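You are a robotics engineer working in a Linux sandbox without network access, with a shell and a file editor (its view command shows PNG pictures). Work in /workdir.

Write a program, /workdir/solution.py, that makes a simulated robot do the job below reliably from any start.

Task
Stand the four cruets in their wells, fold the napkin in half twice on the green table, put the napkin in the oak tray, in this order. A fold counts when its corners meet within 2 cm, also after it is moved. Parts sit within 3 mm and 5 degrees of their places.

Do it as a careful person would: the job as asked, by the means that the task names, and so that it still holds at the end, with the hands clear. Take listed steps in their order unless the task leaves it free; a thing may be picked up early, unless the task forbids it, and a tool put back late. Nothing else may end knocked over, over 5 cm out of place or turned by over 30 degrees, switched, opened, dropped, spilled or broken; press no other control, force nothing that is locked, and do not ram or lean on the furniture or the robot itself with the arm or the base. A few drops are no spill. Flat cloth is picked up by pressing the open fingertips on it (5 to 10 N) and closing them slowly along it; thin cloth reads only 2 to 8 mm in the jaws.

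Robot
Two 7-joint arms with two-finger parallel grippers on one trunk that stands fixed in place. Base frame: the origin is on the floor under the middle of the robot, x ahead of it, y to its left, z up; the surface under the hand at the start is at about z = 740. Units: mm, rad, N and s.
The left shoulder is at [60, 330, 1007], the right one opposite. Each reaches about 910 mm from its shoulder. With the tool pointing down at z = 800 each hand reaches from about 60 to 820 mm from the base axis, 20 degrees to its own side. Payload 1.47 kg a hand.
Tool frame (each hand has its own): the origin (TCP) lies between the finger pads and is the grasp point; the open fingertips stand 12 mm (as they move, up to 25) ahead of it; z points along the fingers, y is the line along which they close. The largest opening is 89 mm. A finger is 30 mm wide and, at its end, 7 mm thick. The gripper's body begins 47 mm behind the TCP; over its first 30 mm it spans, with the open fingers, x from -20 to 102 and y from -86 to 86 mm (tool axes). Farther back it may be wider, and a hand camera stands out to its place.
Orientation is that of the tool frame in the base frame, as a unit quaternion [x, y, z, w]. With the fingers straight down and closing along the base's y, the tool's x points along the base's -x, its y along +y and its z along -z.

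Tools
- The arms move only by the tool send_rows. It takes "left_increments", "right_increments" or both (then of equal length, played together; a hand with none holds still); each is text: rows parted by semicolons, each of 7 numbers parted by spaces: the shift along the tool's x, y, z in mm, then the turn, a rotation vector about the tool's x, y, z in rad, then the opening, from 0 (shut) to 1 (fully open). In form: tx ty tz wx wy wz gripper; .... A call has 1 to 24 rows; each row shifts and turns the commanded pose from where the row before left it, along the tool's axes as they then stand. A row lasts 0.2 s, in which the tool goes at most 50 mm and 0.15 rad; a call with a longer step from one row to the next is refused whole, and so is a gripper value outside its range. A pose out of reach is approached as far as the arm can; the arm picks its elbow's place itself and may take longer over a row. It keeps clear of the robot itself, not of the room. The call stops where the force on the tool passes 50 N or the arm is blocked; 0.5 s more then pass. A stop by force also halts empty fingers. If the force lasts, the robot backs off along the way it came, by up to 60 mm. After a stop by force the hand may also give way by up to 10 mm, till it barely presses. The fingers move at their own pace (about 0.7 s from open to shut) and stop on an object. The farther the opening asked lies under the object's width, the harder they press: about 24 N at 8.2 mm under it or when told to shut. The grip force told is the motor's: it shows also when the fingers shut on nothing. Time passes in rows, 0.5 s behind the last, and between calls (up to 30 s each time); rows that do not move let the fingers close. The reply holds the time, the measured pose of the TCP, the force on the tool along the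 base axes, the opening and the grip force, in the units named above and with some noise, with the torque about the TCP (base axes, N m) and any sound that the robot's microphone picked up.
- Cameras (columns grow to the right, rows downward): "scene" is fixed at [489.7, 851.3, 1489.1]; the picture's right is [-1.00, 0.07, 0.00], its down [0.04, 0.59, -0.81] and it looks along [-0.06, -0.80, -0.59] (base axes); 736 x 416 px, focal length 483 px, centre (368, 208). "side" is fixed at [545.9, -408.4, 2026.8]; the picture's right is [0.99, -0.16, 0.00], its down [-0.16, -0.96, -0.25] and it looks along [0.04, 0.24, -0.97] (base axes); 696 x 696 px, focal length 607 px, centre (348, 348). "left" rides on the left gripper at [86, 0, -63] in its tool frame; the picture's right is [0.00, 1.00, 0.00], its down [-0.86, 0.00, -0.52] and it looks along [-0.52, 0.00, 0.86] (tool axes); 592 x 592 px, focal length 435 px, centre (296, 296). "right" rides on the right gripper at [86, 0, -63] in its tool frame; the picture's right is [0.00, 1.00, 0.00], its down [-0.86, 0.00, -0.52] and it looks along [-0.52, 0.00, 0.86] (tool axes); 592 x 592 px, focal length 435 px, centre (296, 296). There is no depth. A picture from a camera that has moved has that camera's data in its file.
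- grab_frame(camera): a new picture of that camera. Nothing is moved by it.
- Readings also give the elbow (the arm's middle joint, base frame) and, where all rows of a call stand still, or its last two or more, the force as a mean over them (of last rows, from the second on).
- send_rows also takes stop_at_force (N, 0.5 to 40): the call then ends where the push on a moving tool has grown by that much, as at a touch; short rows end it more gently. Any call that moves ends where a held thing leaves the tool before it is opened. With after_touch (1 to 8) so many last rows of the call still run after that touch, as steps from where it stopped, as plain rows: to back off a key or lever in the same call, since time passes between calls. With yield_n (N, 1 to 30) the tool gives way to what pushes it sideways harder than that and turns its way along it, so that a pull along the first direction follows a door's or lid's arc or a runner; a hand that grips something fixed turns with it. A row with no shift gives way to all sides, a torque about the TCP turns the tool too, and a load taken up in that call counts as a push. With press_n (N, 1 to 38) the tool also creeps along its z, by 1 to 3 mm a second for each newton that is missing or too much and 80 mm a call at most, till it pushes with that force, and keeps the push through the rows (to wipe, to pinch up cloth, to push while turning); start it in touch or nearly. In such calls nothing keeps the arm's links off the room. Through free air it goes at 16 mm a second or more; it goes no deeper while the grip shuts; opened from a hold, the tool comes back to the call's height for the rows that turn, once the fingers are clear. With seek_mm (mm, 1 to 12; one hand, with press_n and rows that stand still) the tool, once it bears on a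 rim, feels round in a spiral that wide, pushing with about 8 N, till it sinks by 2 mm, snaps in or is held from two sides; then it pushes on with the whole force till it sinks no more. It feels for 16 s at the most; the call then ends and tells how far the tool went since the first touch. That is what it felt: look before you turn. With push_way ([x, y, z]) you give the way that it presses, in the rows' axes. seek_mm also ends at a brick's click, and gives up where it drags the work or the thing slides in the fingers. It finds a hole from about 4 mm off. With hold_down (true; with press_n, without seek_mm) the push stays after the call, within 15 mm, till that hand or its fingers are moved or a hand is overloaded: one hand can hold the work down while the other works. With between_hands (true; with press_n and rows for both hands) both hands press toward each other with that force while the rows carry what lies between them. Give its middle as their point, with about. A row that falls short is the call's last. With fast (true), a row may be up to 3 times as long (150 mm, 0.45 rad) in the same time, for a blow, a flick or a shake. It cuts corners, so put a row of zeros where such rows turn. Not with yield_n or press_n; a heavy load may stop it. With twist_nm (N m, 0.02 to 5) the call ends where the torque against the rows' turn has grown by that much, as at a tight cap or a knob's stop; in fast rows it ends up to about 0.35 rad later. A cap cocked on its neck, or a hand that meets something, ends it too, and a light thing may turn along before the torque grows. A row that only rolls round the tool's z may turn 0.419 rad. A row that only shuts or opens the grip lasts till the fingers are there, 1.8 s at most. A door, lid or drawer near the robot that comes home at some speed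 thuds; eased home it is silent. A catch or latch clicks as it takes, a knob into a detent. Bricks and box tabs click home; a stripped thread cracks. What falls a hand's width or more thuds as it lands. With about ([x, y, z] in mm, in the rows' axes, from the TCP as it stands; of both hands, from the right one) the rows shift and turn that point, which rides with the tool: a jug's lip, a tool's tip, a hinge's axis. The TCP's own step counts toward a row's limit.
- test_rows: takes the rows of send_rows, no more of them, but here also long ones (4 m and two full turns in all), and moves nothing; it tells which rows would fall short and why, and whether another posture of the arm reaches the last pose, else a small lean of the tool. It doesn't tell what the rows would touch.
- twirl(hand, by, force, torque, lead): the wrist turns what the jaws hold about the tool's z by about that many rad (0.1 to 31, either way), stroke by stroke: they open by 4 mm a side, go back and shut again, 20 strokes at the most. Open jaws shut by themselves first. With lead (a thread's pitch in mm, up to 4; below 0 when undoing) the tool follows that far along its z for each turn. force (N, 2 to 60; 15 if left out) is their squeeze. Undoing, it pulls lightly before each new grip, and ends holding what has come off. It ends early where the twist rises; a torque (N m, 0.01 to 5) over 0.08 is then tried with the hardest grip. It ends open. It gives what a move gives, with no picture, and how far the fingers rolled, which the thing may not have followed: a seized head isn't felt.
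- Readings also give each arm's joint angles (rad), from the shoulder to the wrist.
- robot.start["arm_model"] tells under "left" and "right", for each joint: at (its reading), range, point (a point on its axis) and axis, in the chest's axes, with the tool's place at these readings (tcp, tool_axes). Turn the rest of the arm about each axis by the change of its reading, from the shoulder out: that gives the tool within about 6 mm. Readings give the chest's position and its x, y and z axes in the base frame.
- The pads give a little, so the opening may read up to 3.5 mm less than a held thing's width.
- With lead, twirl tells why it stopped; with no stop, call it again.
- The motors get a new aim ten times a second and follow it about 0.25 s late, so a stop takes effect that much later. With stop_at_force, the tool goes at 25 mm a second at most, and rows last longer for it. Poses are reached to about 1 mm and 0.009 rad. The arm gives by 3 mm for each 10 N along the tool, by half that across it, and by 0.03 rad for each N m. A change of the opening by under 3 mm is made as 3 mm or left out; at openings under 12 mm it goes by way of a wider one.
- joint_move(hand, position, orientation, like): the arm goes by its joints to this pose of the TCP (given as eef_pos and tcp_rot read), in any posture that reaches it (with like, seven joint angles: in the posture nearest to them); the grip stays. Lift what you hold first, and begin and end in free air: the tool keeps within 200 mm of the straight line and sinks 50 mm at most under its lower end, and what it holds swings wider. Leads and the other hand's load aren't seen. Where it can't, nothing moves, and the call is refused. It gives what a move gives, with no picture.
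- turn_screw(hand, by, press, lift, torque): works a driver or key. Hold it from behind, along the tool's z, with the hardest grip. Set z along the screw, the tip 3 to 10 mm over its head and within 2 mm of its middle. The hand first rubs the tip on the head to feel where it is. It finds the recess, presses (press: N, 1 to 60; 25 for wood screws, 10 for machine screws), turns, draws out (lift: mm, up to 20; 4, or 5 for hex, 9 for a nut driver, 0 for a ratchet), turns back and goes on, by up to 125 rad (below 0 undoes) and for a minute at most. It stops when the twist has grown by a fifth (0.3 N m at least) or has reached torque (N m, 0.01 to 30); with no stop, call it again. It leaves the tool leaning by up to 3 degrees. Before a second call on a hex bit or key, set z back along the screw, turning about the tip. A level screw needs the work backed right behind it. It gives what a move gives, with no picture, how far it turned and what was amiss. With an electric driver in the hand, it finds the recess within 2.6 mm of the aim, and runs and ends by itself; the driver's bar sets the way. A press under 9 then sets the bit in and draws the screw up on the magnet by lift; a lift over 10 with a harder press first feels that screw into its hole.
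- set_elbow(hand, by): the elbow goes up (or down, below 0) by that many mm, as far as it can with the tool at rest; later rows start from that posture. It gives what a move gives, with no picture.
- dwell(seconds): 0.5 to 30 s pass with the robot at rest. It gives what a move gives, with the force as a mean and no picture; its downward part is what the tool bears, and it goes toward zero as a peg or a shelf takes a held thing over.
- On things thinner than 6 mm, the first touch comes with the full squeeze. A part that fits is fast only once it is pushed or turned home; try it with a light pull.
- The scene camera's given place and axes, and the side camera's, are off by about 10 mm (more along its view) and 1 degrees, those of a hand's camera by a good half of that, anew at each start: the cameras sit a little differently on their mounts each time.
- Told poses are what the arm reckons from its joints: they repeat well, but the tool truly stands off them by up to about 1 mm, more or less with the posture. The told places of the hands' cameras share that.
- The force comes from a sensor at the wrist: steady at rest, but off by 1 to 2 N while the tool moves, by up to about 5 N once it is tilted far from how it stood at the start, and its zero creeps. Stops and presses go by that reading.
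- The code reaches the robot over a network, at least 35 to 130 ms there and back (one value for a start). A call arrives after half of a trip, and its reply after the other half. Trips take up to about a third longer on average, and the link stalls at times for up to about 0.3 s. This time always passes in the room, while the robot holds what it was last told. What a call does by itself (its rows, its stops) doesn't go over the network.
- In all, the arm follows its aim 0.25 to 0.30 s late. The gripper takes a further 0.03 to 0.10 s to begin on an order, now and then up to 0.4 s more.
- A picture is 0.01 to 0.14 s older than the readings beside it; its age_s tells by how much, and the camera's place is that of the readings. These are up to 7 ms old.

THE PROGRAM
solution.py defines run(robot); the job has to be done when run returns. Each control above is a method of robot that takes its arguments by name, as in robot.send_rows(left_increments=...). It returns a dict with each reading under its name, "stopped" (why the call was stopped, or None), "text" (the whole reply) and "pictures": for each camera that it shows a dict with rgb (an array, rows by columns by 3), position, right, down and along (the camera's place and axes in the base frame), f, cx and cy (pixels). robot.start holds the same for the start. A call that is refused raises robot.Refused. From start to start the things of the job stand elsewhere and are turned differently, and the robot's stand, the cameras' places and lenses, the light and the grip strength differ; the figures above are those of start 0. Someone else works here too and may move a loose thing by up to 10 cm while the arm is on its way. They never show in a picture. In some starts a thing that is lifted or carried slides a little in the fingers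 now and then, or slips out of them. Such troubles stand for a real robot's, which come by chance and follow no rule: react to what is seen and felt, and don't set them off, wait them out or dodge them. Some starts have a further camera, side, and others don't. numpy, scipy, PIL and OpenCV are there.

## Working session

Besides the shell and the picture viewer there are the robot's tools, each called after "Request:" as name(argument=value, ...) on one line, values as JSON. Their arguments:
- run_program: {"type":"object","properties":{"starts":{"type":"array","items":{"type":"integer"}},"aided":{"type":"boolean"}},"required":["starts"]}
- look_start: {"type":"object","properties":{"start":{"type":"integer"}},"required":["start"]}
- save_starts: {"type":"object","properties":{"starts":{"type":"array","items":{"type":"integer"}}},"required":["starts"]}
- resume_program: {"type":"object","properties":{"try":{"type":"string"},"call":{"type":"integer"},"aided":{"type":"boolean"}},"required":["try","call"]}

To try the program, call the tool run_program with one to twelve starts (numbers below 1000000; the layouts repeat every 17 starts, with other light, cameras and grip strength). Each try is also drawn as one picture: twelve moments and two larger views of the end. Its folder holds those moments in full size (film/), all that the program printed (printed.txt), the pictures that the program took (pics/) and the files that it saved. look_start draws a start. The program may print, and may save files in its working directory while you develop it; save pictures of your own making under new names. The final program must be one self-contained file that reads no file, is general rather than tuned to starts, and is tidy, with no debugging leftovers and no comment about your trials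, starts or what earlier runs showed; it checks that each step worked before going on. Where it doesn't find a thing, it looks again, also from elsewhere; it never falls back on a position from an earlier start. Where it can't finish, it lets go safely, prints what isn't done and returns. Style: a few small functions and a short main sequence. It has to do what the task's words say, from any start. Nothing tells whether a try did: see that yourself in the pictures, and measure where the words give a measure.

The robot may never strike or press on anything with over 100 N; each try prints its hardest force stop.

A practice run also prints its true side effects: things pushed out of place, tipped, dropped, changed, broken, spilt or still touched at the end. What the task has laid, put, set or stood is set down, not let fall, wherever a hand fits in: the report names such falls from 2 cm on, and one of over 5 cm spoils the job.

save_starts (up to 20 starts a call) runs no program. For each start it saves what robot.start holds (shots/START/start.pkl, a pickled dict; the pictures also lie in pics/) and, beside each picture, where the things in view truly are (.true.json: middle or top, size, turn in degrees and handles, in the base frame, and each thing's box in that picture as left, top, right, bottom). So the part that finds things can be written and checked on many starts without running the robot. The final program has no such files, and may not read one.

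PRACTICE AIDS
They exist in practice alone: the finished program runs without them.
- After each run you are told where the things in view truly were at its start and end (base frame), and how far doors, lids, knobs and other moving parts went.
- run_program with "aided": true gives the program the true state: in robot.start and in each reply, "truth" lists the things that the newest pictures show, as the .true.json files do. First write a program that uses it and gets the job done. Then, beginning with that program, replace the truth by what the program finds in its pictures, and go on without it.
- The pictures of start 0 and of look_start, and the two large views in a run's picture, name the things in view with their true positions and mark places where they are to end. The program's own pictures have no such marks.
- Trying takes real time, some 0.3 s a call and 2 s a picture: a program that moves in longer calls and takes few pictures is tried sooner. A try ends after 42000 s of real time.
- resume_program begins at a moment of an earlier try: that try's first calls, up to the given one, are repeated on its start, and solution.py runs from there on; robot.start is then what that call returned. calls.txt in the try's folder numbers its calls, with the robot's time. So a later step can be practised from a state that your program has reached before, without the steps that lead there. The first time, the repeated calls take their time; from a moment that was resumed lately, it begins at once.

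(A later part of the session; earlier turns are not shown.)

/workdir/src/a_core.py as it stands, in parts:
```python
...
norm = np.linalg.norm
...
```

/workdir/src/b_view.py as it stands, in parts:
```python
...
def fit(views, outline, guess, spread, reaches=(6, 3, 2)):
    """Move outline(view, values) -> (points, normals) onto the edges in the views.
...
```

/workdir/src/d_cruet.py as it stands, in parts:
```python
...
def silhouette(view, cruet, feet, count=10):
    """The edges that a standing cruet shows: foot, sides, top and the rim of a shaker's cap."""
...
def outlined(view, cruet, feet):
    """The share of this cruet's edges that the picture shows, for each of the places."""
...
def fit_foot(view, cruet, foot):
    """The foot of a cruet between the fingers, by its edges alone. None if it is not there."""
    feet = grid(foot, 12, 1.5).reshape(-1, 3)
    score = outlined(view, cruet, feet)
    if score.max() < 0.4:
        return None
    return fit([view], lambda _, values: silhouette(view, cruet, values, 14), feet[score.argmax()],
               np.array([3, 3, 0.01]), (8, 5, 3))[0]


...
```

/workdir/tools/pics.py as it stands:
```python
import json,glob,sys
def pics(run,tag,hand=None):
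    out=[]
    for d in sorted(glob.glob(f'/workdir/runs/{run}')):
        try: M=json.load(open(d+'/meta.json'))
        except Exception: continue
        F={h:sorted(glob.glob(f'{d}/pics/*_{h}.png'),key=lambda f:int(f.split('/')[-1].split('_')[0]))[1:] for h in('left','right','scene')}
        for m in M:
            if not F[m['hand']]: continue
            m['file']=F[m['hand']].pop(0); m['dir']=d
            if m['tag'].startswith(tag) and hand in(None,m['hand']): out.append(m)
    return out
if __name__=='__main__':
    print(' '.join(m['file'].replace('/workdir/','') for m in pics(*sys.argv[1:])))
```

```bash
cd /workdir; cat src/f_cruet_steps.py; cat tools/build.sh; cat dev/log.py
```

```text
# ---------------------------------------------------------------- the cruets

GRASP = 50.0            # height of the grip above a cruet's foot
WELL_TUCK = 130.0       # keeps the right elbow off the wall behind the tray
TRAY_LOOKOUTS = PARK[RIGHT][0], (560, -130, 1100), (450, -60, 1120)
CRUET_LOOKOUTS = ((LEFT, (500, 100, 1120), 90), (LEFT, (500, 400, 1100), 270), (LEFT, (330, 180, 1120), 90),
                  (RIGHT, (500, 100, 1120), -90), (RIGHT, *PARK[RIGHT]))


def find_tray(bot, scene):
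    """Look for the tray from high up; gives the view that shows it."""
    known = scene.tray is not None
    for pos in ([on_tray(scene.tray, 70, 100, 1080)] if known else []) + list(TRAY_LOOKOUTS):
        view = bot.look_from(RIGHT, pos, -90, PARK[RIGHT][2])
        tray = spot_tray(view, scene.tray[2] if known else None)
        if tray is not None:
            scene.tray = tray
            return view
    raise Failed("the tray is not to be seen")


def measure_tray(bot, scene):
    """Circle the empty wells with the right hand's camera."""
    for _ in range(3):
        find_tray(bot, scene)
        yaw, views = scene.tray[2], []
        bot.swing(RIGHT, on_tray(scene.tray, WELLS_AHEAD, 30, 930), down(yaw - 90), WELL_TUCK)
        for ahead, left, z, turn in ((0, 30, 930, -90), (-30, 0, 930, -180), (0, -30, 930, -260), (0, 30, 840, -260),
                                     (0, 0, 840, -175), (0, 0, 840, -90)):
            bot.go(RIGHT, on_tray(scene.tray, WELLS_AHEAD + ahead, left, z), down(yaw + turn))
            views.append(bot.look(RIGHT))
        tray = fit_tray(views, scene.tray)
        if tray is not None:
            scene.tray = tray
            return
    raise Failed("the wells are not to be made out")


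def places(scene, cruet, centre, half):
    """Where near centre this cruet may stand: on the table, off the leaflet behind the tray and off the others."""
    feet = grid(centre, half, 3.0).reshape(-1, 3)
    ahead, left = (feet[:, :2] - scene.tray[:2]).T
    free = (ahead > -200) & (left > -130) & ((ahead < 190) | (left > 380)) & (distance(LEFT, feet) < 1100)
    for other in scene.decoys + [foot for which, foot in scene.feet.items() if which != cruet]:
        free &= norm((feet - other)[:, :2], axis=1) > 25
    return feet[free]


def note_cruet(scene, cruet, views, centre, half):
    """Look for a cruet near centre; gives its foot, which the scene keeps, or None."""
    foot = spot_cruet(views, cruet, places(scene, cruet, centre, half))
    if foot is not None:
        foot = scene.feet[cruet] = at(foot, ground_at(scene.tray, foot))
    return foot


def survey_cruets(bot, scene):
    """See the cruets from both sides with the left hand's camera, which calibrates it too."""
    views = [bot.look_from(*lookout) for lookout in CRUET_LOOKOUTS[:2]]
    middle = at(np.mean([view.eye for view in views], axis=0), TABLE)
    fit_cruets(views, places(scene, None, middle, 330))
    for some in (views, views[:1], views[1:]):
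        for cruet in reversed(CRUETS):
            if cruet not in scene.feet:
                note_cruet(scene, cruet, some, middle, 330)
    scene.table = views[0]


def find_cruet(bot, scene, cruet):
    for lookout in CRUET_LOOKOUTS:
        if cruet not in scene.feet:
            view = bot.look_from(*lookout)
            note_cruet(scene, cruet, [view], at(view.cast(view.centre, TABLE), TABLE), 330)
    if cruet not in scene.feet:
        raise Failed(f"the {cruet.name} is not to be seen standing anywhere")


def distance(hand, points):
    return norm(points[..., :2] - SHOULDER[hand], axis=-1)


def grasp_rotation(hand, foot, cruet, others):
    """Fingers and camera clear of the other cruets; leaning outward where the arm is at full stretch."""
    bearing, beyond = heading_of(foot[:2] - SHOULDER[hand]), distance(hand, foot) - REACH
    rolls = np.arange(-40, 41, 10) if beyond > 0 else np.arange(-130, 101, 10)

    def room(points):
        return min([norm((foot + point - other)[:2]) for point in points for other in others] + [75])

    def cost(yaw):
        fingers = room([unit(yaw + side) * (cruet.radius + out) for side in (-90, 90) for out in (0, 30)])
        camera = room([-unit(yaw) * out for out in (40, 80)])
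        return abs(wrap(yaw - (bearing + 180 if hand == LEFT else 270))) / 90 - fingers / 5 - min(camera, 50) / 20
    yaw = min(bearing + 180 + SIDE[hand] * rolls, key=cost)
    return down(yaw, beyond / 3 + 8 if beyond > 0 else 0, yaw + 180)


def holds(bot, hand, cruet):
    return abs(bot.gap(hand) - 2 * cruet.radius + 0.5) < 2.5


def foot_held(bot, hand, hold):
    return bot.pos(hand) + bot.rot(hand).apply(hold)


def approach(bot, scene, cruet, hand):
    """Bring the open hand over the cruet; tells whether it stands where it was last seen."""
    foot = scene.feet.pop(cruet)
    rot = grasp_rotation(hand, foot, cruet, scene.feet.values())
    bot.park(OTHER[hand])
    bot.swing(hand, at(foot, ALOFT + 15), rot, np.interp(foot[1], [-150, 100], [WELL_TUCK, 60]) * (hand == RIGHT))
    for height, half in ((122, 50), (250, 130)):
        bot.go(hand, foot + UP * height, rot, 2 * cruet.radius + 26)
        seen = note_cruet(scene, cruet, [bot.look(hand)], foot, half)
        if seen is not None:
            return norm(seen - foot) < 20
    scene.decoys.append(foot)
    return False


def take(bot, scene, cruet, hand):
    """Grip the cruet under the hand; gives its foot in the tool's frame, or None."""
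    width = 2 * cruet.radius
    bot.go(hand, scene.feet[cruet] + UP * 115)
    if not bot.go(hand, scene.feet[cruet] + UP * GRASP, stop_at_force=6):
        note_cruet(scene, cruet, [bot.look(hand)], scene.feet[cruet], 12)
        bot.go(hand, scene.feet[cruet] + UP * GRASP)
        bot.grip([hand], [width + 4, 0])
        if holds(bot, hand, cruet):
            foot = fit_foot(bot.look(hand), cruet, scene.feet.pop(cruet), [3, 3, 0.01])
            return bot.rot(hand).inv().apply(foot - bot.pos(hand))
        bot.grip([hand], [width + 26])
    bot.go(hand, at(bot.pos(hand), ALOFT))
    return None


def secure(bot, hand, cruet, hold):
    """Whether the cruet is still squeezed and has not slid far."""
    if not holds(bot, hand, cruet) or bot.now[hand + "_grasp_force"] < 10:
        return False
    foot = foot_held(bot, hand, hold)
    return foot[2] - fit_sunk(bot.look(hand), cruet, foot)[2] < 10


def carry(bot, scene, cruet, hand, hold, goal, rot):
    """Take the held cruet to above a point, as low as the other things allow; tells whether that went well."""
    start = bot.pos(hand)
    way = np.linspace(start, goal, 50)[:, :2]
    crowded = any(norm(way - other[:2], axis=1).min() < 75 for other in scene.feet.values())
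    z = ALOFT if crowded or ground_at(scene.tray, start) > TABLE else start[2] + 40
    if bot.go(hand, start + UP * 25) or not secure(bot, hand, cruet, hold):
        return False
    return not (bot.go(hand, at(start, z)) or bot.go(hand, at(goal, z), rot, step=30)) and secure(bot, hand, cruet, hold)


def set_down(bot, scene, cruet, hand, hold):
    """Lower the cruet until it stands, and let go of it."""
    foot = foot_held(bot, hand, hold)
    scene.feet[cruet] = at(foot, ground_at(scene.tray, foot))
    if bot.gap(hand) > cruet.radius:
        bot.go(hand, bot.pos(hand) + scene.feet[cruet] - foot - UP * 6, stop_at_force=4, step=4)
    bot.grip([hand], [2 * cruet.radius + 24])
    bot.go(hand, at(bot.pos(hand), ALOFT))


def relay_spot(scene, foot):
    """An even, free place that both hands reach, not far from foot."""
    spots = grid(np.array([450, 300, TABLE]), 200, 10.0).reshape(-1, 3)
    spots = spots[(distance(RIGHT, spots) < REACH - 15) & (distance(LEFT, spots) > 280)]
    rings = np.concatenate([circle(12) * radius for radius in (10, 25, 45)])
    uneven = np.nan_to_num(scene.table.colours(spots[:, None] + rings).std(axis=1).max(axis=1), nan=1)
    crowding = sum(np.maximum(0, 90 - norm(spots - other, axis=1)) for other in scene.feet.values())
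    return spots[np.argmin(norm(spots - foot, axis=1) + 3000 * uneven + 100 * crowding)]


def relay(bot, scene, cruet, hold):
    """The left hand sets its cruet down where the right hand reaches it."""
    foot = foot_held(bot, LEFT, hold)
    spot = relay_spot(scene, foot)
    turn = Rot.from_euler("z", heading_of(spot[:2] - SHOULDER[LEFT]) - heading_of(foot[:2] - SHOULDER[LEFT]), degrees=True)
    carry(bot, scene, cruet, LEFT, hold, spot + turn.apply(bot.pos(LEFT) - foot), turn * bot.rot(LEFT))
    set_down(bot, scene, cruet, LEFT, hold)


def sink(bot, well, hold, feel):
    """Lower the held cruet into the well; tells whether it reached the floor. With feel, it may search on the rim."""
    def above_floor():
        return foot_held(bot, RIGHT, hold)[2] - FLOOR
    rot, lead = bot.rot(RIGHT), bot.rot(RIGHT).apply(hold)
    for _ in range(2):
        bot.go(RIGHT, well - lead + UP * 14, rot)
    bot.go(RIGHT, at(well, FLOOR - 8) - lead, rot, stop_at_force=5, step=3)
    if above_floor() > 3:
        bot.grip([RIGHT], [0] * 8, press_n=10)
    if above_floor() > 4 and feel:
        bot.grip([RIGHT], [0] * 3, press_n=10, seek_mm=6)
    return above_floor() < 4


def seat(bot, scene, cruet, hold):
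    """From beside the tray, look at the well and at the held cruet and put one in the other; tells whether it is in."""
    for attempt in range(4):
        rot = down(scene.tray[2] - 90)
        if ground_at(scene.tray, bot.pos(RIGHT)) == TABLE or bot.pos(RIGHT)[2] > ALOFT + 50:
            bot.swing(RIGHT, on_tray(scene.tray, WELLS_AHEAD, 260, ALOFT), rot, WELL_TUCK)
        bot.go(RIGHT, at(bot.pos(RIGHT), ALOFT))
        if bot.go(RIGHT, at(well_of(scene.tray, cruet), ALOFT), rot) or not holds(bot, RIGHT, cruet):
            return False
        view = bot.look(RIGHT)
        tray = fit_well(view, scene.tray, cruet)
        if tray is None:
            find_tray(bot, scene)
            continue
        slid = bot.rot(RIGHT).inv().apply(fit_sunk(view, cruet, foot_held(bot, RIGHT, hold)) - bot.pos(RIGHT))
        scene.tray = tray
        if sink(bot, well_of(tray, cruet), slid, attempt > 0):
            return True
    raise Failed(f"the {cruet.name} does not go into its well")


def insert(bot, scene, cruet, hold):
    """The right hand stands its cruet in the well; tells whether it is seen to stand there."""
    beside, rot = on_tray(scene.tray, WELLS_AHEAD, 260, TABLE), down(scene.tray[2] - 90)
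    if not (carry(bot, scene, cruet, RIGHT, hold, beside, rot) and seat(bot, scene, cruet, hold)):
        set_down(bot, scene, cruet, RIGHT, hold)
        return False
    foot = at(foot_held(bot, RIGHT, hold), FLOOR)
    bot.grip([RIGHT], [2 * cruet.radius + 16])
    bot.go(RIGHT, at(bot.pos(RIGHT), ALOFT))
    if stands_in(bot.look(RIGHT), cruet, foot, 6):
        return True
    scene.feet[cruet] = foot
    return False


def stand_cruet(bot, scene, cruet):
    for _ in range(12):
        find_cruet(bot, scene, cruet)
        hand = RIGHT if distance(RIGHT, scene.feet[cruet]) <= REACH else LEFT
        hold = take(bot, scene, cruet, hand) if approach(bot, scene, cruet, hand) else None
        if hold is not None and hand == LEFT:
            relay(bot, scene, cruet, hold)
        elif hold is not None and insert(bot, scene, cruet, hold):
            return
    raise Failed(f"the {cruet.name} could not be brought to its well")


def stand_cruets(bot, scene):
    measure_tray(bot, scene)
    survey_cruets(bot, scene)
    waiting = CRUETS
    for _ in range(3):
        for cruet in waiting:
            stand_cruet(bot, scene, cruet)
        bot.grip([RIGHT], [OPEN])
        view = find_tray(bot, scene)
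        waiting = [cruet for cruet in CRUETS if not stands_in(view, cruet, well_of(scene.tray, cruet), 9)]
        if not waiting:
            return
        scene.feet = {cruet: at(well_of(scene.tray, cruet), FLOOR) for cruet in waiting}
    raise Failed(f"the {waiting[0].name} does not stay in its well")
#!/bin/bash
cd /workdir; cat src/*.py > solution.py; for f in "$@"; do cat dev/$f.py >> solution.py; done; python3 -m py_compile solution.py && wc -l solution.py


# ======== dev
import time, os, json, sys, traceback
_out=open('log.txt','w'); _print=print
def print(*a): _print(*a,file=_out,flush=True)
np.set_printoptions(precision=1,suppress=True,linewidth=200)
_calls=[0]; _T0=time.time(); _truth=[None]; META=[]; K={}; _B=[None]; _stack=[]; _minel=[0]
def startno(): return int(os.getcwd().split('start')[-1].split('_')[0])
_call=Bot.call
def _logged(self,tool,**args):
    _B[0]=self
    try: st=_call(self,tool,**args)
    except Exception as e:
        _calls[0]+=1; print('  #',_calls[0],'REFUSED',tool,str(e)[:200]); raise
    _calls[0]+=1; r=self.now
    if tool=='grab_frame':
        h=args['camera']; _truth[0]=r.get('truth')
        for t in _truth[0] or []:
            if 'centre' in t: K[t['name']]=t
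        META.append(dict(call=_calls[0],hand=h,tag='/'.join(_stack),pos=r[h+'_eef_pos'],rot=r[h+'_tcp_rot'],gap=self.gap(h),truth=_truth[0],mount=self.mount[h].tolist())); json.dump(META,open('meta.json','w'))
    else:
        ex=[l[:110] for l in r['text'].split('\n') if not l.startswith(('left_','right_','chest','time_s','head pan')) and 'joints allow' not in l and 'stops so far' not in l and not('as much as was asked' in l and _stack[-1] in('sink','set_down'))]
        if ex: print('  #',_calls[0],r.get('time_s'),_stack[-1:],ex)
        _print(_calls[0],r['time_s'],_stack[-1:],tool,*['%s %s F %s gap %s %s el %s q %s'%(h[0],r[h+'_eef_pos'],r[h+'_force'],r[h+'_finger_gap'],r[h+'_grasp_force'],[int(x) for x in r[h+'_elbow']],[round(x,1) for x in r[h+'_joint angles']]) for h in SIDE if h+'_increments' in args or args.get('hand')==h],file=_all,flush=True)
    return st
_all=open('all.txt','w')
Bot.call=_logged
def _nap():
    t=K.get('napkin')
    if not t: return ''
    c=np.array(t['own_corners']); d=lambda i,j:norm(c[i]-c[j])
    return 'TRUE pairs %.0f %.0f all %.0f top %.0f %s'%(d(0,3),d(1,2),max(d(i,j) for i in range(4) for j in range(4)),t['top_z'],c[:,:2].astype(int).tolist())
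def _cr(c):
    t=K.get(c.name); return None if t is None else (np.array(t['centre'])-UP*c.height/2).round(1),t and t['tilt']
def _watch(name,report=None):
    if name not in globals(): return
    f=globals()[name]
    def g(*a,**k):
        _stack.append(name+''.join(':'+x.name[:3] for x in a if isinstance(x,Cruet)) if name not in('sink','set_down') else name)
        try: r=f(*a,**k)
        finally: _stack.pop()
        if report:
            try: print('%d t%.0f'%(_calls[0],_B[0].now['time_s']),name,*report(r,*a))
            except Exception as e: print('report',name,repr(e))
        return r
    globals()[name]=g
def _tray(s): return s.tray.round(1), K.get('oak tray') and (s.tray-np.r_[K['oak tray']['centre'][:2],K['oak tray']['yaw']+90]).round(1)
_watch('find_tray',lambda r,b,s:_tray(s)); _watch('measure_tray',lambda r,b,s:(*_tray(s),b.mount[RIGHT]))
_watch('survey_cruets',lambda r,b,s:(b.mount[LEFT],*[(c.name[:3],(s.feet[c]-(_cr(c)[0] if c.name in K else 0))[:2].round(1).tolist()) for c in s.feet]))
_watch('approach',lambda r,b,s,c,h:(c.name[:3],h,r,s.feet.get(c),*_cr(c)))
_watch('take',lambda r,b,s,c,h:(c.name[:3],h,r,b.gap(h),None if r is None else (foot_held(b,h,r)-_cr(c)[0])[:2]))
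_watch('set_down',lambda r,b,s,c,h,*a:(s.feet.get(c),))
_watch('secure',lambda r,b,h,c,hold:(r,) if r else (r,b.gap(h),b.now[h+'_grasp_force'],b.pos(h),*_cr(c)))
_watch('sink',lambda r,b,w,l,f:(r,'hold',l,'z %.1f'%(foot_held(b,RIGHT,l)[2]-FLOOR),'xy',(foot_held(b,RIGHT,l)-w)[:2],'el',b.now['right_elbow']))
_watch('insert',lambda r,b,s,c,h:(c.name[:3],r,*(((_cr(c)[0]-well_of(np.r_[K['oak tray']['centre'][:2],K['oak tray']['yaw']+90],c)),_cr(c)[1]) if c.name in K else ())))
_watch('stands_in',lambda r,v,c,w,t:(c.name[:3],r) if not r or t>8 else (c.name[:3],))
_watch('spot_cloth',lambda r,v,s,z:(None,) if r[0] is None else (r[0][:,:2].round().astype(int).tolist(),lengths(r[0]).round(),'%.2f'%r[1],_nap()))
_watch('squeeze',lambda r,b,sp,*a:[(h[0],b.gap(h),b.now[h+'_grasp_force']) for h in sp]); _watch('is_neat',lambda r,*a:(r,))
for _n in('carry','seat','find_cruet','lay','find_napkin','stand_cruets','fold_once','fold_again','put_in_tray','let_go','pinch','release','lay_strip','lay_pack','take_pack'): _watch(_n)
STEPS=tuple((globals()[f.__name__],n) for f,n in STEPS)
_run=run
def run(robot):
    try: _run(robot)
    except Exception: print(traceback.format_exc())
    print('END real %.0f'%(time.time()-_T0),'t',_B[0].now['time_s'],_nap())
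```

```bash
cd /workdir; cat src/e_cloth.py src/g_cloth_steps.py
```

```text
def cloth_outline(corners, z):
    """Points along the sides of a four-cornered piece of cloth, and their normals."""
    corners = np.c_[np.reshape(corners, (4, 2)), np.full(4, z)]
    sides = np.roll(corners, -1, axis=0) - corners
    points = corners[:, None] + sides[:, None] * np.linspace(0.04, 0.96, 30)[:, None]
    return points.reshape(-1, 3), np.repeat(np.cross(sides, UP) / norm(sides, axis=1, keepdims=True), 30, axis=0)


def spot_cloth(view, size, z):
    """Corners (far right, far left, near left, near right) of blue cloth of about this size, or None;
    and the share of the straight lines between them that its edges follow."""
    def blue(colours):
        return np.clip(1.3 * colours[..., 2] - colours[..., 1] - 0.3 * np.median(view.image[..., 2]), -0.4, 0.3)
    score, (*middle, yaw) = spot_rectangle(view, blue, size, z, np.arange(-45, 45, 3))
    if score < 0.12:
        return None, 0.0
    guess = [middle + (unit(yaw) * size[0] * ahead + unit(yaw + 90) * size[1] * left)[:2] / 2
             for ahead, left in ((1, -1), (1, 1), (-1, 1), (-1, -1))]
    corners, share = fit([view], lambda _, values: cloth_outline(values, z), np.ravel(guess), 12.0, (14, 8, 4, 3))
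    return np.c_[corners.reshape(4, 2), np.full(4, z)], share


def lengths(corners):
    """Of the far, left, near and right side."""
    return norm(np.roll(corners, -1, axis=0) - corners, axis=1)


# ---------------------------------------------------------------- the napkin

WHOLE, STRIP, PACK = (NAPKIN, NAPKIN), (NAPKIN / 2, NAPKIN), (NAPKIN / 2, NAPKIN / 2)
FOLDING_PLACE = np.array([570.0, 10.0])     # of the first crease: there both hands reach all of the strip


def find_napkin(bot, scene, size, guess):
    """Look at the napkin from the robot's side, until it lies in the middle of the view."""
    guesses = [guess, guess + [0, 170, 0], guess - [0, 170, 0], guess + [120, 0, 0]]
    for _ in range(6):
        middle = guesses.pop(0)
        view = bot.look_from(RIGHT, at(middle - [130, 0, 0], 1120), 0)
        corners, share = spot_cloth(view, size, TABLE + 2)
        if corners is not None and norm((corners.mean(axis=0) - middle)[:2]) < 50:
            scene.napkin = corners
            return share
        if corners is not None:
            guesses.insert(0, corners.mean(axis=0))
        if not guesses:
            break
    raise Failed("the napkin is not to be seen")


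def squeeze(bot, hands):
    """Fingers that bear on the table may stop short of their full force: let them take hold anew."""
    for _ in range(4):
        weak = [hand for hand in hands if bot.now[hand + "_grasp_force"] < 15]
        if weak:
            bot.play({hand: [(bot.pos(hand), bot.rot(hand), gap) for gap in (bot.gap(hand) + 5, 0, 0)] for hand in weak})


def pinch(bot, spots, opening, force, rows, least):
    """Press the open fingertips on the cloth and close them along it; tells whether they hold enough of it.

    spots is {hand: (point, rotation, how far the hand shifts while it closes)}, least is {hand: thickness}."""
    def place(hand, gap):
        point, rot, shift = spots[hand]
        return point + shift * (1 - gap / opening) - rot.apply([0, 0, tip(gap)])
    for above in (40, 3):
        bot.line({hand: (place(hand, opening) + UP * above, spots[hand][1], opening) for hand in spots}, step=25)
    bot.grip(spots, [opening] * 3, press_n=force)
    bot.play({hand: [(bot.pos(hand) + place(hand, gap) - place(hand, opening) + [0.1 * (-1) ** row, 0, 0],
                      bot.rot(hand), gap) for row, gap in enumerate([*np.linspace(opening, 0, rows + 1)[1:], 0])]
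              for hand in spots}, press_n=force)
    squeeze(bot, spots)
    if all(least[hand] <= bot.gap(hand) < 9 for hand in spots):
        return True
    release(bot, spots, UP * 40)
    return False


def release(bot, hands, away):
    """Open the fingers, draw them off the cloth and lift them."""
    for _ in range(2):
        if not bot.line({hand: (bot.pos(hand) + UP * 3, None, 24) for hand in hands}):
            break
    bot.line({hand: (bot.pos(hand) + away, None, 24) for hand in hands}, step=30)
    bot.line({hand: (at(bot.pos(hand), ALOFT), down(heading_of(bot.rot(hand).apply([-1, 0, 0]))), OPEN) for hand in hands})


def lay(bot, ends, rots, heading, lean):
    """Lift the cloth by its middle line so that it hangs doubled, draw it down on the table and let go."""
    paths = {hand: [] for hand in ends}
    for t in np.linspace(0, 1, 13):
        ahead, height = (np.interp(t, [0, 0.4, 0.92, 1], way) for way in ([-235, -135, -14, 0], [162, 140, 15, 10]))
        trailing = Rot.from_rotvec(unit(heading + 90) * np.radians(lean * max(0, t - 0.3) / 0.7))
        for hand, end in ends.items():
            rot = trailing * rots[hand]
            paths[hand].append((end + unit(heading) * ahead + UP * height - rot.apply([0, 0, 25]), rot, 0))
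    bot.line({hand: (bot.pos(hand) + UP * 176, None, None) for hand in ends}, step=30)
    bot.line({hand: (path[0][0] + UP * 14, path[0][1], None) for hand, path in paths.items()}, step=30)
    bot.play(paths)
    release(bot, ends, UP * 60 + unit(heading) * 35)


def lay_strip(bot, scene, doubled):
    """Take the napkin at both ends of its middle line, or of the crease that is there, and lay it down as a strip."""
    far_right, far_left, near_left, near_right = scene.napkin
    left, right = (far_left, far_right) if doubled else ((far_left + near_left) / 2, (far_right + near_right) / 2)
    yaw = heading_of(left - right) - 90
    inner, outer, meet, lean, force = GRAB if doubled else (-23, 23, 0, 0, 6)
    shift = unit(yaw) * (meet - (inner + outer) / 2)
    spots = {hand: (at(end - unit(yaw + 90 * SIDE[hand]) * 24 + unit(yaw) * (inner + outer) / 2, TABLE + 1), down(yaw + 90 * SIDE[hand], lean, yaw + 180), shift)
             for hand, end in ((RIGHT, right), (LEFT, left))}
    for hand, (point, rot, _) in spots.items():
        bot.swing(hand, at(point, ALOFT), rot)
    if not pinch(bot, spots, outer - inner, force, 10, {LEFT: 1.0, RIGHT: 1.0}):
        return False
    crease = at(np.maximum(FOLDING_PLACE, scene.tray[:2] + [30, 330]), TABLE)
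    lay(bot, {hand: crease + [0, 145 * SIDE[hand], 0] for hand in SIDE}, {LEFT: down(90), RIGHT: down(-90)}, 0, 25)
    scene.napkin = np.array([crease - [65, 0, 0]] * 4)
    return True
GRAB=0
EDGE=1.5
PRESS=12


def is_neat(bot, scene, size):
    """Where the corners do not meet, the outline is crooked or not the size of the folded napkin."""
    share = find_napkin(bot, scene, size, scene.napkin.mean(axis=0))
    return share > 0.6 and np.abs(lengths(scene.napkin) - np.tile(size[::-1], 2) + 2).max() < 12


def straighten_strip(bot, scene):
    for _ in range(3):
        lay_strip(bot, scene, True)
        if is_neat(bot, scene, STRIP):
            return
    raise Failed("the corners of the first fold do not meet")


def fold_once(bot, scene):
    middle = on_tray(scene.tray, 20, 360, TABLE)
    for _ in range(4):
        find_napkin(bot, scene, WHOLE, middle)
        if lay_strip(bot, scene, False):
            return is_neat(bot, scene, STRIP) or straighten_strip(bot, scene)
    raise Failed("the fingers get no hold of the napkin")


def lay_pack(bot, scene):
    """Take the strip across its middle and lay it down doubled.

    On the open edge the fingertips lean and bear with their corners, so that they gather the lower layer too."""
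    far_right, far_left, near_left, near_right = scene.napkin
    yaw = heading_of(far_left + near_left - far_right - near_right) - 90
    middle, half = scene.napkin.mean(axis=0), np.mean(lengths(scene.napkin)[1::2]) / 2
    far, near = middle + unit(yaw) * (half - 18), middle - unit(yaw) * (half - 14.5 - EDGE) + UP * 2.5
    spots = {LEFT: (far, down(yaw + 180), 0), RIGHT: (near, down(yaw, 14, yaw), 0)}
    bot.swing(LEFT, far + [30, 200, 190], down(yaw + 180), -180)
    bot.swing(RIGHT, near + UP * 130, down(yaw), -35)
    bot.go(LEFT, far + UP * 130)
    held = pinch(bot, spots, 48, PRESS, 6, {LEFT: 2.25, RIGHT: 3.2})
    if held:
        ends = {hand: at(middle + [(norm(far - near) / 2 + 1) * SIDE[hand], -40, 0], TABLE) for hand in SIDE}
        lay(bot, ends, {LEFT: down(180), RIGHT: down(0, 14, 0)}, -90, 15)
        scene.napkin = scene.napkin + [0, 30, 0]
    bot.go(LEFT, bot.pos(LEFT) + [0, 350, 30])
    return held


def fold_again(bot, scene):
    for _ in range(6):
        if lay_pack(bot, scene):
            if is_neat(bot, scene, PACK):
                return
            raise Failed("the corners of the second fold do not meet")
        find_napkin(bot, scene, STRIP, scene.napkin.mean(axis=0))
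        straighten_strip(bot, scene)
    raise Failed("the fingers do not get hold of both layers of the napkin")


def take_pack(bot, scene):
    """The right hand takes the folded napkin by its last crease, and lifts that a little."""
    for _ in range(4):
        far_right, far_left, near_left, near_right = scene.napkin
        inward = unit(heading_of(far_right - near_right) + 90)
        point, rot = at((far_right + near_right) / 2 + inward * 5, TABLE + 4), down(heading_of(inward) + 90)
        bot.swing(RIGHT, at(point, ALOFT), rot, 120)
        if pinch(bot, {RIGHT: (point, rot, inward * 25)}, 50, 12, 10, {RIGHT: 2.6}):
            bot.go(RIGHT, at(bot.pos(RIGHT) - inward * 10, TABLE + 50), step=20)
            return
        find_napkin(bot, scene, PACK, scene.napkin.mean(axis=0))
    raise Failed("the fingers get no hold of the folded napkin")


def put_in_tray(bot, scene):
    """Draw the folded napkin over the rim and into the compartment."""
    find_tray(bot, scene)
    take_pack(bot, scene)
    for left, z in ((190, TABLE + 90), (60, TABLE + 90), (-62, TABLE + 50)):
        bot.go(RIGHT, on_tray(scene.tray, COMPARTMENT_AHEAD, left, z), down(scene.tray[2] + 180), step=20)
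    onward = unit(scene.tray[2] - 90)
    bot.go(RIGHT, bot.pos(RIGHT) + onward * 10, None, 30, step=5)
    bot.go(RIGHT, bot.pos(RIGHT) + onward * 15 + UP * 40, step=10)
    bot.go(RIGHT, on_tray(scene.tray, 20, 100, ALOFT), None, OPEN, step=30)
    corners, _ = spot_cloth(find_tray(bot, scene), PACK, FLOOR + 4)
    if corners is None or norm(corners.mean(axis=0) - on_tray(scene.tray, COMPARTMENT_AHEAD, 0, FLOOR)) > 35:
        raise Failed("the napkin does not lie in the compartment")


# ---------------------------------------------------------------- the job

STEPS = ((stand_cruets, "stand the cruets in their wells"), (fold_once, "fold the napkin in half"),
         (fold_again, "fold it in half again"), (put_in_tray, "put it in the tray"))


def let_go(bot):
    """Set down what the hands may hold, and lift them clear."""
    for hand in SIDE:
        if bot.asked[hand] == 0 and bot.gap(hand) > 1:
            bot.go(hand, at(bot.pos(hand), TABLE + 35), stop_at_force=5)
        bot.grip([hand], [min(OPEN, bot.gap(hand) + 20)])
        bot.go(hand, at(bot.pos(hand), max(ALOFT, bot.pos(hand)[2])))


def run(robot):
    bot, scene = Bot(robot), Scene()
    for index, (step, _) in enumerate(STEPS):
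        try:
            step(bot, scene)
        except (Failed, robot.Refused) as trouble:
            let_go(bot)
            print(f"Stopped: {trouble}. Not done: {'; '.join(name for _, name in STEPS[index:])}.")
            return
    print("The cruets stand in their wells and the folded napkin lies in the tray.")
```

```bash
cd /workdir; cat dev/t_take.py; cat dev/base.py; cat dev/e12.py; cat tools/cl.sh; cat tools/ex.sh; ls runs | tail -60 | tr '\n' ' '
```

```text
exec(open('/workdir/dev/base.py').read())
import warnings; warnings.simplefilter('ignore')
R={}
for d in sorted(glob.glob('/workdir/runs/01[34]_*'))+sorted(glob.glob('/workdir/runs/019_*'))+sorted(glob.glob('/workdir/runs/02*')):
  run=d.split('/')[-1]
  if not os.path.exists(d+'/meta.json'): continue
  for m in pics(run,''):
    if 'take:' not in m['tag']: continue
    c=[c for c in CRUETS if 'take:'+c.name[:3] in m['tag']][0]; f=tfoot(m,c)
    if f is None: continue
    f[2]=740 if f[2]<744 else f[2]; v=VM(m); g=f+np.r_[np.random.uniform(-5,5,2),0]
    sc=outlined(v,c,grid(g,12,1.5).reshape(-1,3)).max(); r=fit_foot(v,c,g); off=outlined(v,c,grid(g+bot_dir if False else g+[40,0,0],12,1.5).reshape(-1,3)).max()
    e=99 if r is None else norm((r-f)[:2]); R.setdefault((c.name[:3],m['gap']<2*c.radius+3),[]).append((sc,e,off))
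    if e>3 or sc<0.5: print(run,m['call'],m['hand'],c.name,m['gap'],'%.2f'%sc,e)
for k,v in sorted(R.items()): v=np.array(v); print(k,len(v),'score min %.2f med %.2f'%(v[:,0].min(),np.median(v[:,0])),'err med %.1f max %.1f'%(np.median(v[:,1]),v[:,1].max()),'off max %.2f'%v[:,2].max())
import sys,glob,pickle,time,os; sys.path[:0]=['/workdir/tools','/workdir/dev']
exec(''.join(open(f).read() for f in sorted(glob.glob('/workdir/src/*.py'))))
from pics import pics
from wellfit import load
np.set_printoptions(precision=2,suppress=True,linewidth=200)
def V(m,mount=None):
    j=load(m['file']); j['position']=np.array(j['position'])
    if mount is None: mount=CAL.get(m['dir'].split('/')[-1]+('L' if m['hand']=='left' and m['tag']!='cruets' else '' if m['hand']=='right' else 'x'),np.zeros(6)).copy()
    return View(j,mount)
CAL=pickle.load(open('/workdir/v/mounts.pkl','rb')) if os.path.exists('/workdir/v/mounts.pkl') else {}
def tru(m,name,key='centre'):
    t=[t for t in m['truth'] if t['name']==name and key in t]; return t[0] if t else None
def VM(m): return V(m,np.array(m['mount'])) if 'mount' in m else V(m)
def tfoot(m,c):
    t=tru(m,c.name); return None if t is None else np.array(t['centre'])-UP*(c.height+(0 if c.shaker else .5))/2
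def held_pairs():
    out=[]
    for d in sorted(glob.glob('/workdir/runs/01[2-9]_*')):
        M=pics(d.split('/')[-1],'','right')
        for c in CRUETS:
            h=None
            for m in M:
                if abs(m['gap']-2*c.radius)>2 or not tru(m,c.name): continue
                if (m['tag'].startswith('held') or 'take' in m['tag']) and m['pos'][2]<800: h=m
                if h and (m['tag'].startswith('above') or 'insert' in m['tag']) and 880<m['pos'][2]<930 and tru(m,c.name)['tilt']<5: out.append((c,h,m)); h=None
    return out


def _run(robot):
    global GRAB,EDGE,PRESS
    k=startno()//17-175
    GRAB=[(-17,4,4,0,6),(-24,4,4,0,6),(-20,20,0,0,6),(-28,14,-28,6,8),(-28,14,-14,4,8),(-40,6,-10,0,8)][k%6]
    print('V',GRAB)
    bot,scene=Bot(robot),Scene(); measure_tray(bot,scene); fold_once(bot,scene)
    EDGE,PRESS=16,8
    real=globals()['pinch']
    globals()['pinch']=lambda b,sp,o,f,r,l: real(b,sp,o,f,r,{LEFT:99,RIGHT:99})
    lay_pack(bot,scene); globals()['pinch']=real
    EDGE,PRESS=2,16; find_napkin(bot, scene, STRIP, scene.napkin.mean(axis=0))
    if lay_strip(bot,scene,True) and is_neat(bot,scene,STRIP) and lay_pack(bot,scene): is_neat(bot,scene,PACK)
#!/bin/bash
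for d in $(ls -d runs/$1_* | sort); do echo "== ${d#*start} $(grep -E "^V |squeeze|spot_cloth|is_neat|Stopped|Error|  #|The cruets" $d/log.txt | sed -E "s/^[0-9]+ t[0-9]+ //; s/ top [0-9]+ \[\[.*//; s/TRUE pairs/T/; s/spot_cloth \[\[.*\]\] \[/[/; s/squeeze//; s/\('[lr]', ([0-9.]+), [0-9.]+\)/\1/g; s/\. / /g; s/is_neat True/ok/" | cut -c1-${2:-100} | tr '\n' ';')"; done
#!/bin/bash
for d in $(ls -d runs/$1_* | sort); do echo "== ${d#*start} $(grep -vE "^(END|[0-9]+ t[0-9]+ )" $d/log.txt | sed -E 's/ top [0-9]+ \[\[.*//; s/TRUE pairs//' | cut -c1-${2:-110} | tr '\n' ';') $(tail -1 $d/log.txt | grep -oE '\[\[.*')"; done
013_start2014 013_start2015 013_start2016 013_start2018 014_start2023 014_start2024 014_start2025 014_start2026 014_start2027 014_start2028 014_start2029 014_start2030 015_start2213 015_start2235 015_start2258 015_start2265 015_start2286 015_start2309 015_start2316 015_start2332 015_start2360 015_start2367 015_start2383 015_start2405 016_start2468 016_start2490 016_start2513 016_start2520 016_start2541 016_start2564 016_start2571 016_start2587 016_start2615 016_start2622 016_start2638 016_start2660 017_start2723 017_start2745 017_start2768 017_start2775 017_start2796 017_start2819 017_start2826 017_start2842 017_start2870 017_start2877 017_start2893 017_start2915 018_start2978 018_start3000 018_start3023 018_start3030 018_start3051 018_start3074 018_start3081 018_start3097 018_start3125 018_start3132 018_start3148 018_start3170 
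```

```bash
cd /workdir; cat runs/014_start2027/log.txt | head -120
```

```text
10 t12 find_tray [ 563.4 -330.    -0.3] [ 3.4  0.  -0.3]
25 t31 measure_tray [ 559.8 -328.    -0.3] [-0.2  2.  -0.3] [ 1.5 -3.8 12.  -0.1  1.7  1.2]
36 t48 survey_cruets [ 6.5 -1.3 -1.2  3.4  2.7  4.4] ('oil', [0.9, -1.0]) ('vin', [0.1, 0.3]) ('pep', [0.2, 0.4]) ('sal', [0.2, -0.9])
39 t58 approach sal left True [574.7 253.1 740. ] [575. 254. 740.] 0
45 t66 take sal left [-0.2  0.  50. ] 27.9 [-0.9 -1.3]
47 t67 secure True
50 t69 secure True
53 t75 set_down [550.  120.2 740. ]
60 t86 approach sal right True [551.3 120.9 740. ] [552. 121. 741.] 0
66 t93 take sal right [-0.8 -0.6 50.1] 27.6 [-1.1 -0.7]
68 t94 secure True
71 t97 secure True
80 t109 sink True hold [-0.8 -0.2 49.7] z -0.2 xy [-0.1  0.5] el [268.9, -138.0, 1096.1]
83 t112 stands_in sal
83 t112 insert sal True [  1.   1. -16.] 0
86 t116 approach pep left True [455.6 368.5 740. ] [456. 369. 740.] 0
93 t126 take pep left None 60.1 None
98 t130 approach pep left False [388.8 312.6 740. ] [389. 313. 740.] 0
101 t132 approach pep left True [388.9 312.1 740. ] [389. 313. 740.] 0
107 t139 take pep left [ 0.1  0.5 50.8] 33.5 [-0.1 -0.4]
109 t140 secure True
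112 t145 secure True
116 t156 set_down [441.5 100.9 740. ]
122 t166 approach pep right True [441.  101.8 740. ] [442. 102. 741.] 0
128 t172 take pep right [-0.5  0.1 49.4] 34.1 [-0.8 10.1]
130 t174 secure True
133 t178 secure True
143 t193 sink False hold [-0.6  0.1 57.4] z 7.5 xy [-0.  -0.1] el [279.0, -154.0, 1106.0]
  # 151 219.4 ['sink'] ['the right tool went since the first touch: [-6.2, 1.5, -0.1]']
151 t219 sink False hold [-0.6  0.1 59.4] z 5.2 xy [-5.4  0.7] el [273.0, -155.9, 1119.9]
  # 159 245.8 ['sink'] ['the right tool went since the first touch: [1.3, 7.2, -5.0]']
159 t246 sink False hold [-0.5  0.1 54.2] z 5.4 xy [1.8 7. ] el [279.0, -167.1, 1124.8]
  # 167 272.1 ['sink'] ['the right tool went since the first touch: [-6.6, -1.3, 0.1]']
167 t272 sink False hold [-0.5  0.1 54.2] z 10.5 xy [-4.7 -1.8] el [274.9, -173.9, 1142.1]
  # 170 275.0 ['let_go'] ['stopped in row 1 (right hand): the force on the tool changed by as much as was asked; the commanded pose now l']
Stopped: the pepper shaker does not go into its well. Not done: stand the cruets in their wells; fold the napkin in half; fold it in half again; put it in the tray.
END real 1096 t 277.4 TRUE pairs 339 335 all 475 top 750 [[766, -120], [689, 205], [362, 130], [435, -193]]
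```

```bash
cd /workdir; python3 - <<'E'
import re
s=open('src/d_cruet.py').read()
s=s.replace('''    score = outlined(view, cruet, feet)
    if score.max() < 0.4:
        return None
    return fit([view], lambda _, values: silhouette(view, cruet, values, 14), feet[score.argmax()],
               np.array([3, 3, 0.01]), (8, 5, 3))[0]''','''    score = outlined(view, cruet, feet) - 0.012 * norm(feet - foot, axis=1)
    if score.max() < 0.33:
        return None
    return fit([view], lambda _, values: silhouette(view, cruet, values, 14), feet[score.argmax()],
               np.array([3, 3, 0.01]), (8, 5, 3))[0]''')
open('src/d_cruet.py','w').write(s)
E
sed -i 's/np.random.uniform(-5,5,2)/np.random.uniform(-3,3,2)/' dev/t_take.py; time python3 dev/t_take.py
```

```text
013_start2008 65 left salt shaker 54.8 0.00 99
013_start2008 67 left salt shaker 54.8 0.00 99
013_start2008 74 left salt shaker 54.8 0.00 99
013_start2008 76 left salt shaker 54.3 0.00 99
013_start2008 79 left salt shaker 55.2 0.00 99
013_start2008 83 left salt shaker 55.2 0.00 99
013_start2009 167 right vinegar cruet 67.6 0.64 9.83141596228579
013_start2009 174 right vinegar cruet 67.6 0.63 9.496599051320006
013_start2009 178 right vinegar cruet 67.6 0.61 10.896635343831312
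013_start2009 182 right vinegar cruet 67.6 0.53 9.677031282877746
013_start2009 188 right vinegar cruet 43.2 0.46 5.815756030339352
013_start2011 31 left salt shaker 27.6 0.79 3.3573352062432096
013_start2011 64 left pepper shaker 60.5 0.81 3.3742450346615165
013_start2011 67 left pepper shaker 33.6 0.80 3.6374288773628543
013_start2012 52 left salt shaker 54.7 0.80 3.5752304555622083
013_start2012 54 left salt shaker 54.7 0.82 3.5619976826365027
013_start2013 83 left pepper shaker 59.6 0.00 99
013_start2013 85 left pepper shaker 59.6 0.00 99
013_start2013 90 left pepper shaker 59.6 0.00 99
013_start2013 92 left pepper shaker 59.6 0.00 99
013_start2013 97 left pepper shaker 59.6 0.00 99
013_start2013 99 left pepper shaker 59.6 0.00 99
013_start2013 104 left pepper shaker 59.6 0.00 99
013_start2013 106 left pepper shaker 59.6 0.00 99
013_start2013 111 left pepper shaker 59.6 0.00 99
013_start2013 113 left pepper shaker 59.6 0.00 99
013_start2013 118 left pepper shaker 59.6 0.00 99
013_start2013 120 left pepper shaker 59.6 0.00 99
013_start2013 125 left pepper shaker 59.6 0.00 99
013_start2013 127 left pepper shaker 59.6 0.00 99
013_start2013 132 left pepper shaker 59.6 0.00 99
013_start2013 134 left pepper shaker 59.6 0.00 99
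013_start2013 139 left pepper shaker 59.6 0.00 99
013_start2013 141 left pepper shaker 59.6 0.00 99
013_start2015 185 right vinegar cruet 66.8 0.58 5.375748000070929
013_start2015 192 right vinegar cruet 66.8 0.55 6.754776583325339
013_start2016 87 left oil cruet 74.0 0.76 13.22197796744908
013_start2016 127 right vinegar cruet 66.8 0.62 3.7397801315981503
013_start2016 134 right vinegar cruet 66.8 0.58 3.6125239855987763
013_start2016 137 right vinegar cruet 40.4 0.51 3.811297447928469
013_start2016 168 right vinegar cruet 66.8 0.52 3.6423845442863736
013_start2016 171 right vinegar cruet 66.8 0.51 5.267634186917647
013_start2016 178 right vinegar cruet 67.2 0.57 3.7320209345527684
013_start2016 181 right vinegar cruet 67.2 0.56 7.089301736738167
013_start2016 184 right vinegar cruet 40.4 0.64 6.624604793726386
013_start2018 90 left vinegar cruet 40.8 0.61 3.465928627850947
014_start2024 114 left vinegar cruet 40.8 0.67 3.223367218945837
014_start2026 72 left pepper shaker 34.0 0.44 1.2264251141055986
014_start2027 89 left pepper shaker 59.5 0.24 99
014_start2029 138 left vinegar cruet 40.3 0.65 3.174888536220927
('oil', False) 31 score min 0.64 med 0.67 err med 1.1 max 13.2 off max 0.43
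('oil', True) 20 score min 0.63 med 0.66 err med 0.8 max 2.1 off max 0.40
('pep', False) 54 score min 0.00 med 0.75 err med 1.5 max 99.0 off max 0.57
('pep', True) 25 score min 0.44 med 0.78 err med 1.0 max 3.6 off max 0.52
('sal', False) 72 score min 0.00 med 0.78 err med 0.9 max 99.0 off max 0.53
('sal', True) 28 score min 0.62 med 0.75 err med 1.3 max 3.4 off max 0.54
('vin', False) 48 score min 0.51 med 0.64 err med 1.2 max 10.9 off max 0.58
('vin', True) 25 score min 0.46 med 0.64 err med 1.3 max 6.6 off max 0.55
real	0m23.368s
user	0m23.293s
sys	0m0.134s
```

```bash
cd /workdir; cat dev/t_ov3.py; python3 dev/t_ov3.py "[('013_start2016',87,3),('013_start2009',167,2),('013_start2015',185,2),('014_start2026',72,1)]"; grep -nE "^(8[0-9]|9[0-3]) " runs/013_start2016/log.txt
```

```text
exec(open('/workdir/dev/base.py').read())
ims=[]
for run,call,ci in eval(sys.argv[1]):
    m=[m for m in pics(run,'') if m['call']==call][0]; v=V(m,np.array(m['mount'])); im=cv2.imread(m['file']); c=CRUETS[ci]
    f=np.array(tru(m,c.name)['centre'])-UP*c.height/2
    feet=grid(f,9,1.).reshape(-1,3); s=likeness(v,c,feet); o=outlined(v,c,feet); print(run,call,'like %.2f outl %.2f'%(s.max(),o.max()),(feet[o.argmax()]-f).round(1))
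    for p in v.pixels(silhouette(v,c,f,14)[0]): cv2.circle(im,tuple(int(x+.5) for x in p),1,(0,0,255),-1)
    ims.append(im)
cv2.imwrite('v/a.png',np.hstack(ims))
013_start2016 87 like 0.52 outl 0.52 [9. 1. 0.]
013_start2009 167 like 0.62 outl 0.66 [ 8. -2.  0.]
013_start2015 185 like 0.59 outl 0.59 [-6. -5.  0.]
014_start2026 72 like 0.11 outl 0.49 [ 1. -1.  0.]
15:81 t139 sink True lead [ -0.2  -0.2 -48.6] z 1.3 xy [0.  0.8] el [261.9, -208.0, 1189.0]
16:84 t142 stands_in vin
17:84 t142 insert vin True [  0.    1.  -16.2] 0
18:89 t150 take oil left None [516.  230.1 990.6] 74.0 [425.  213.  739.8] 0
```

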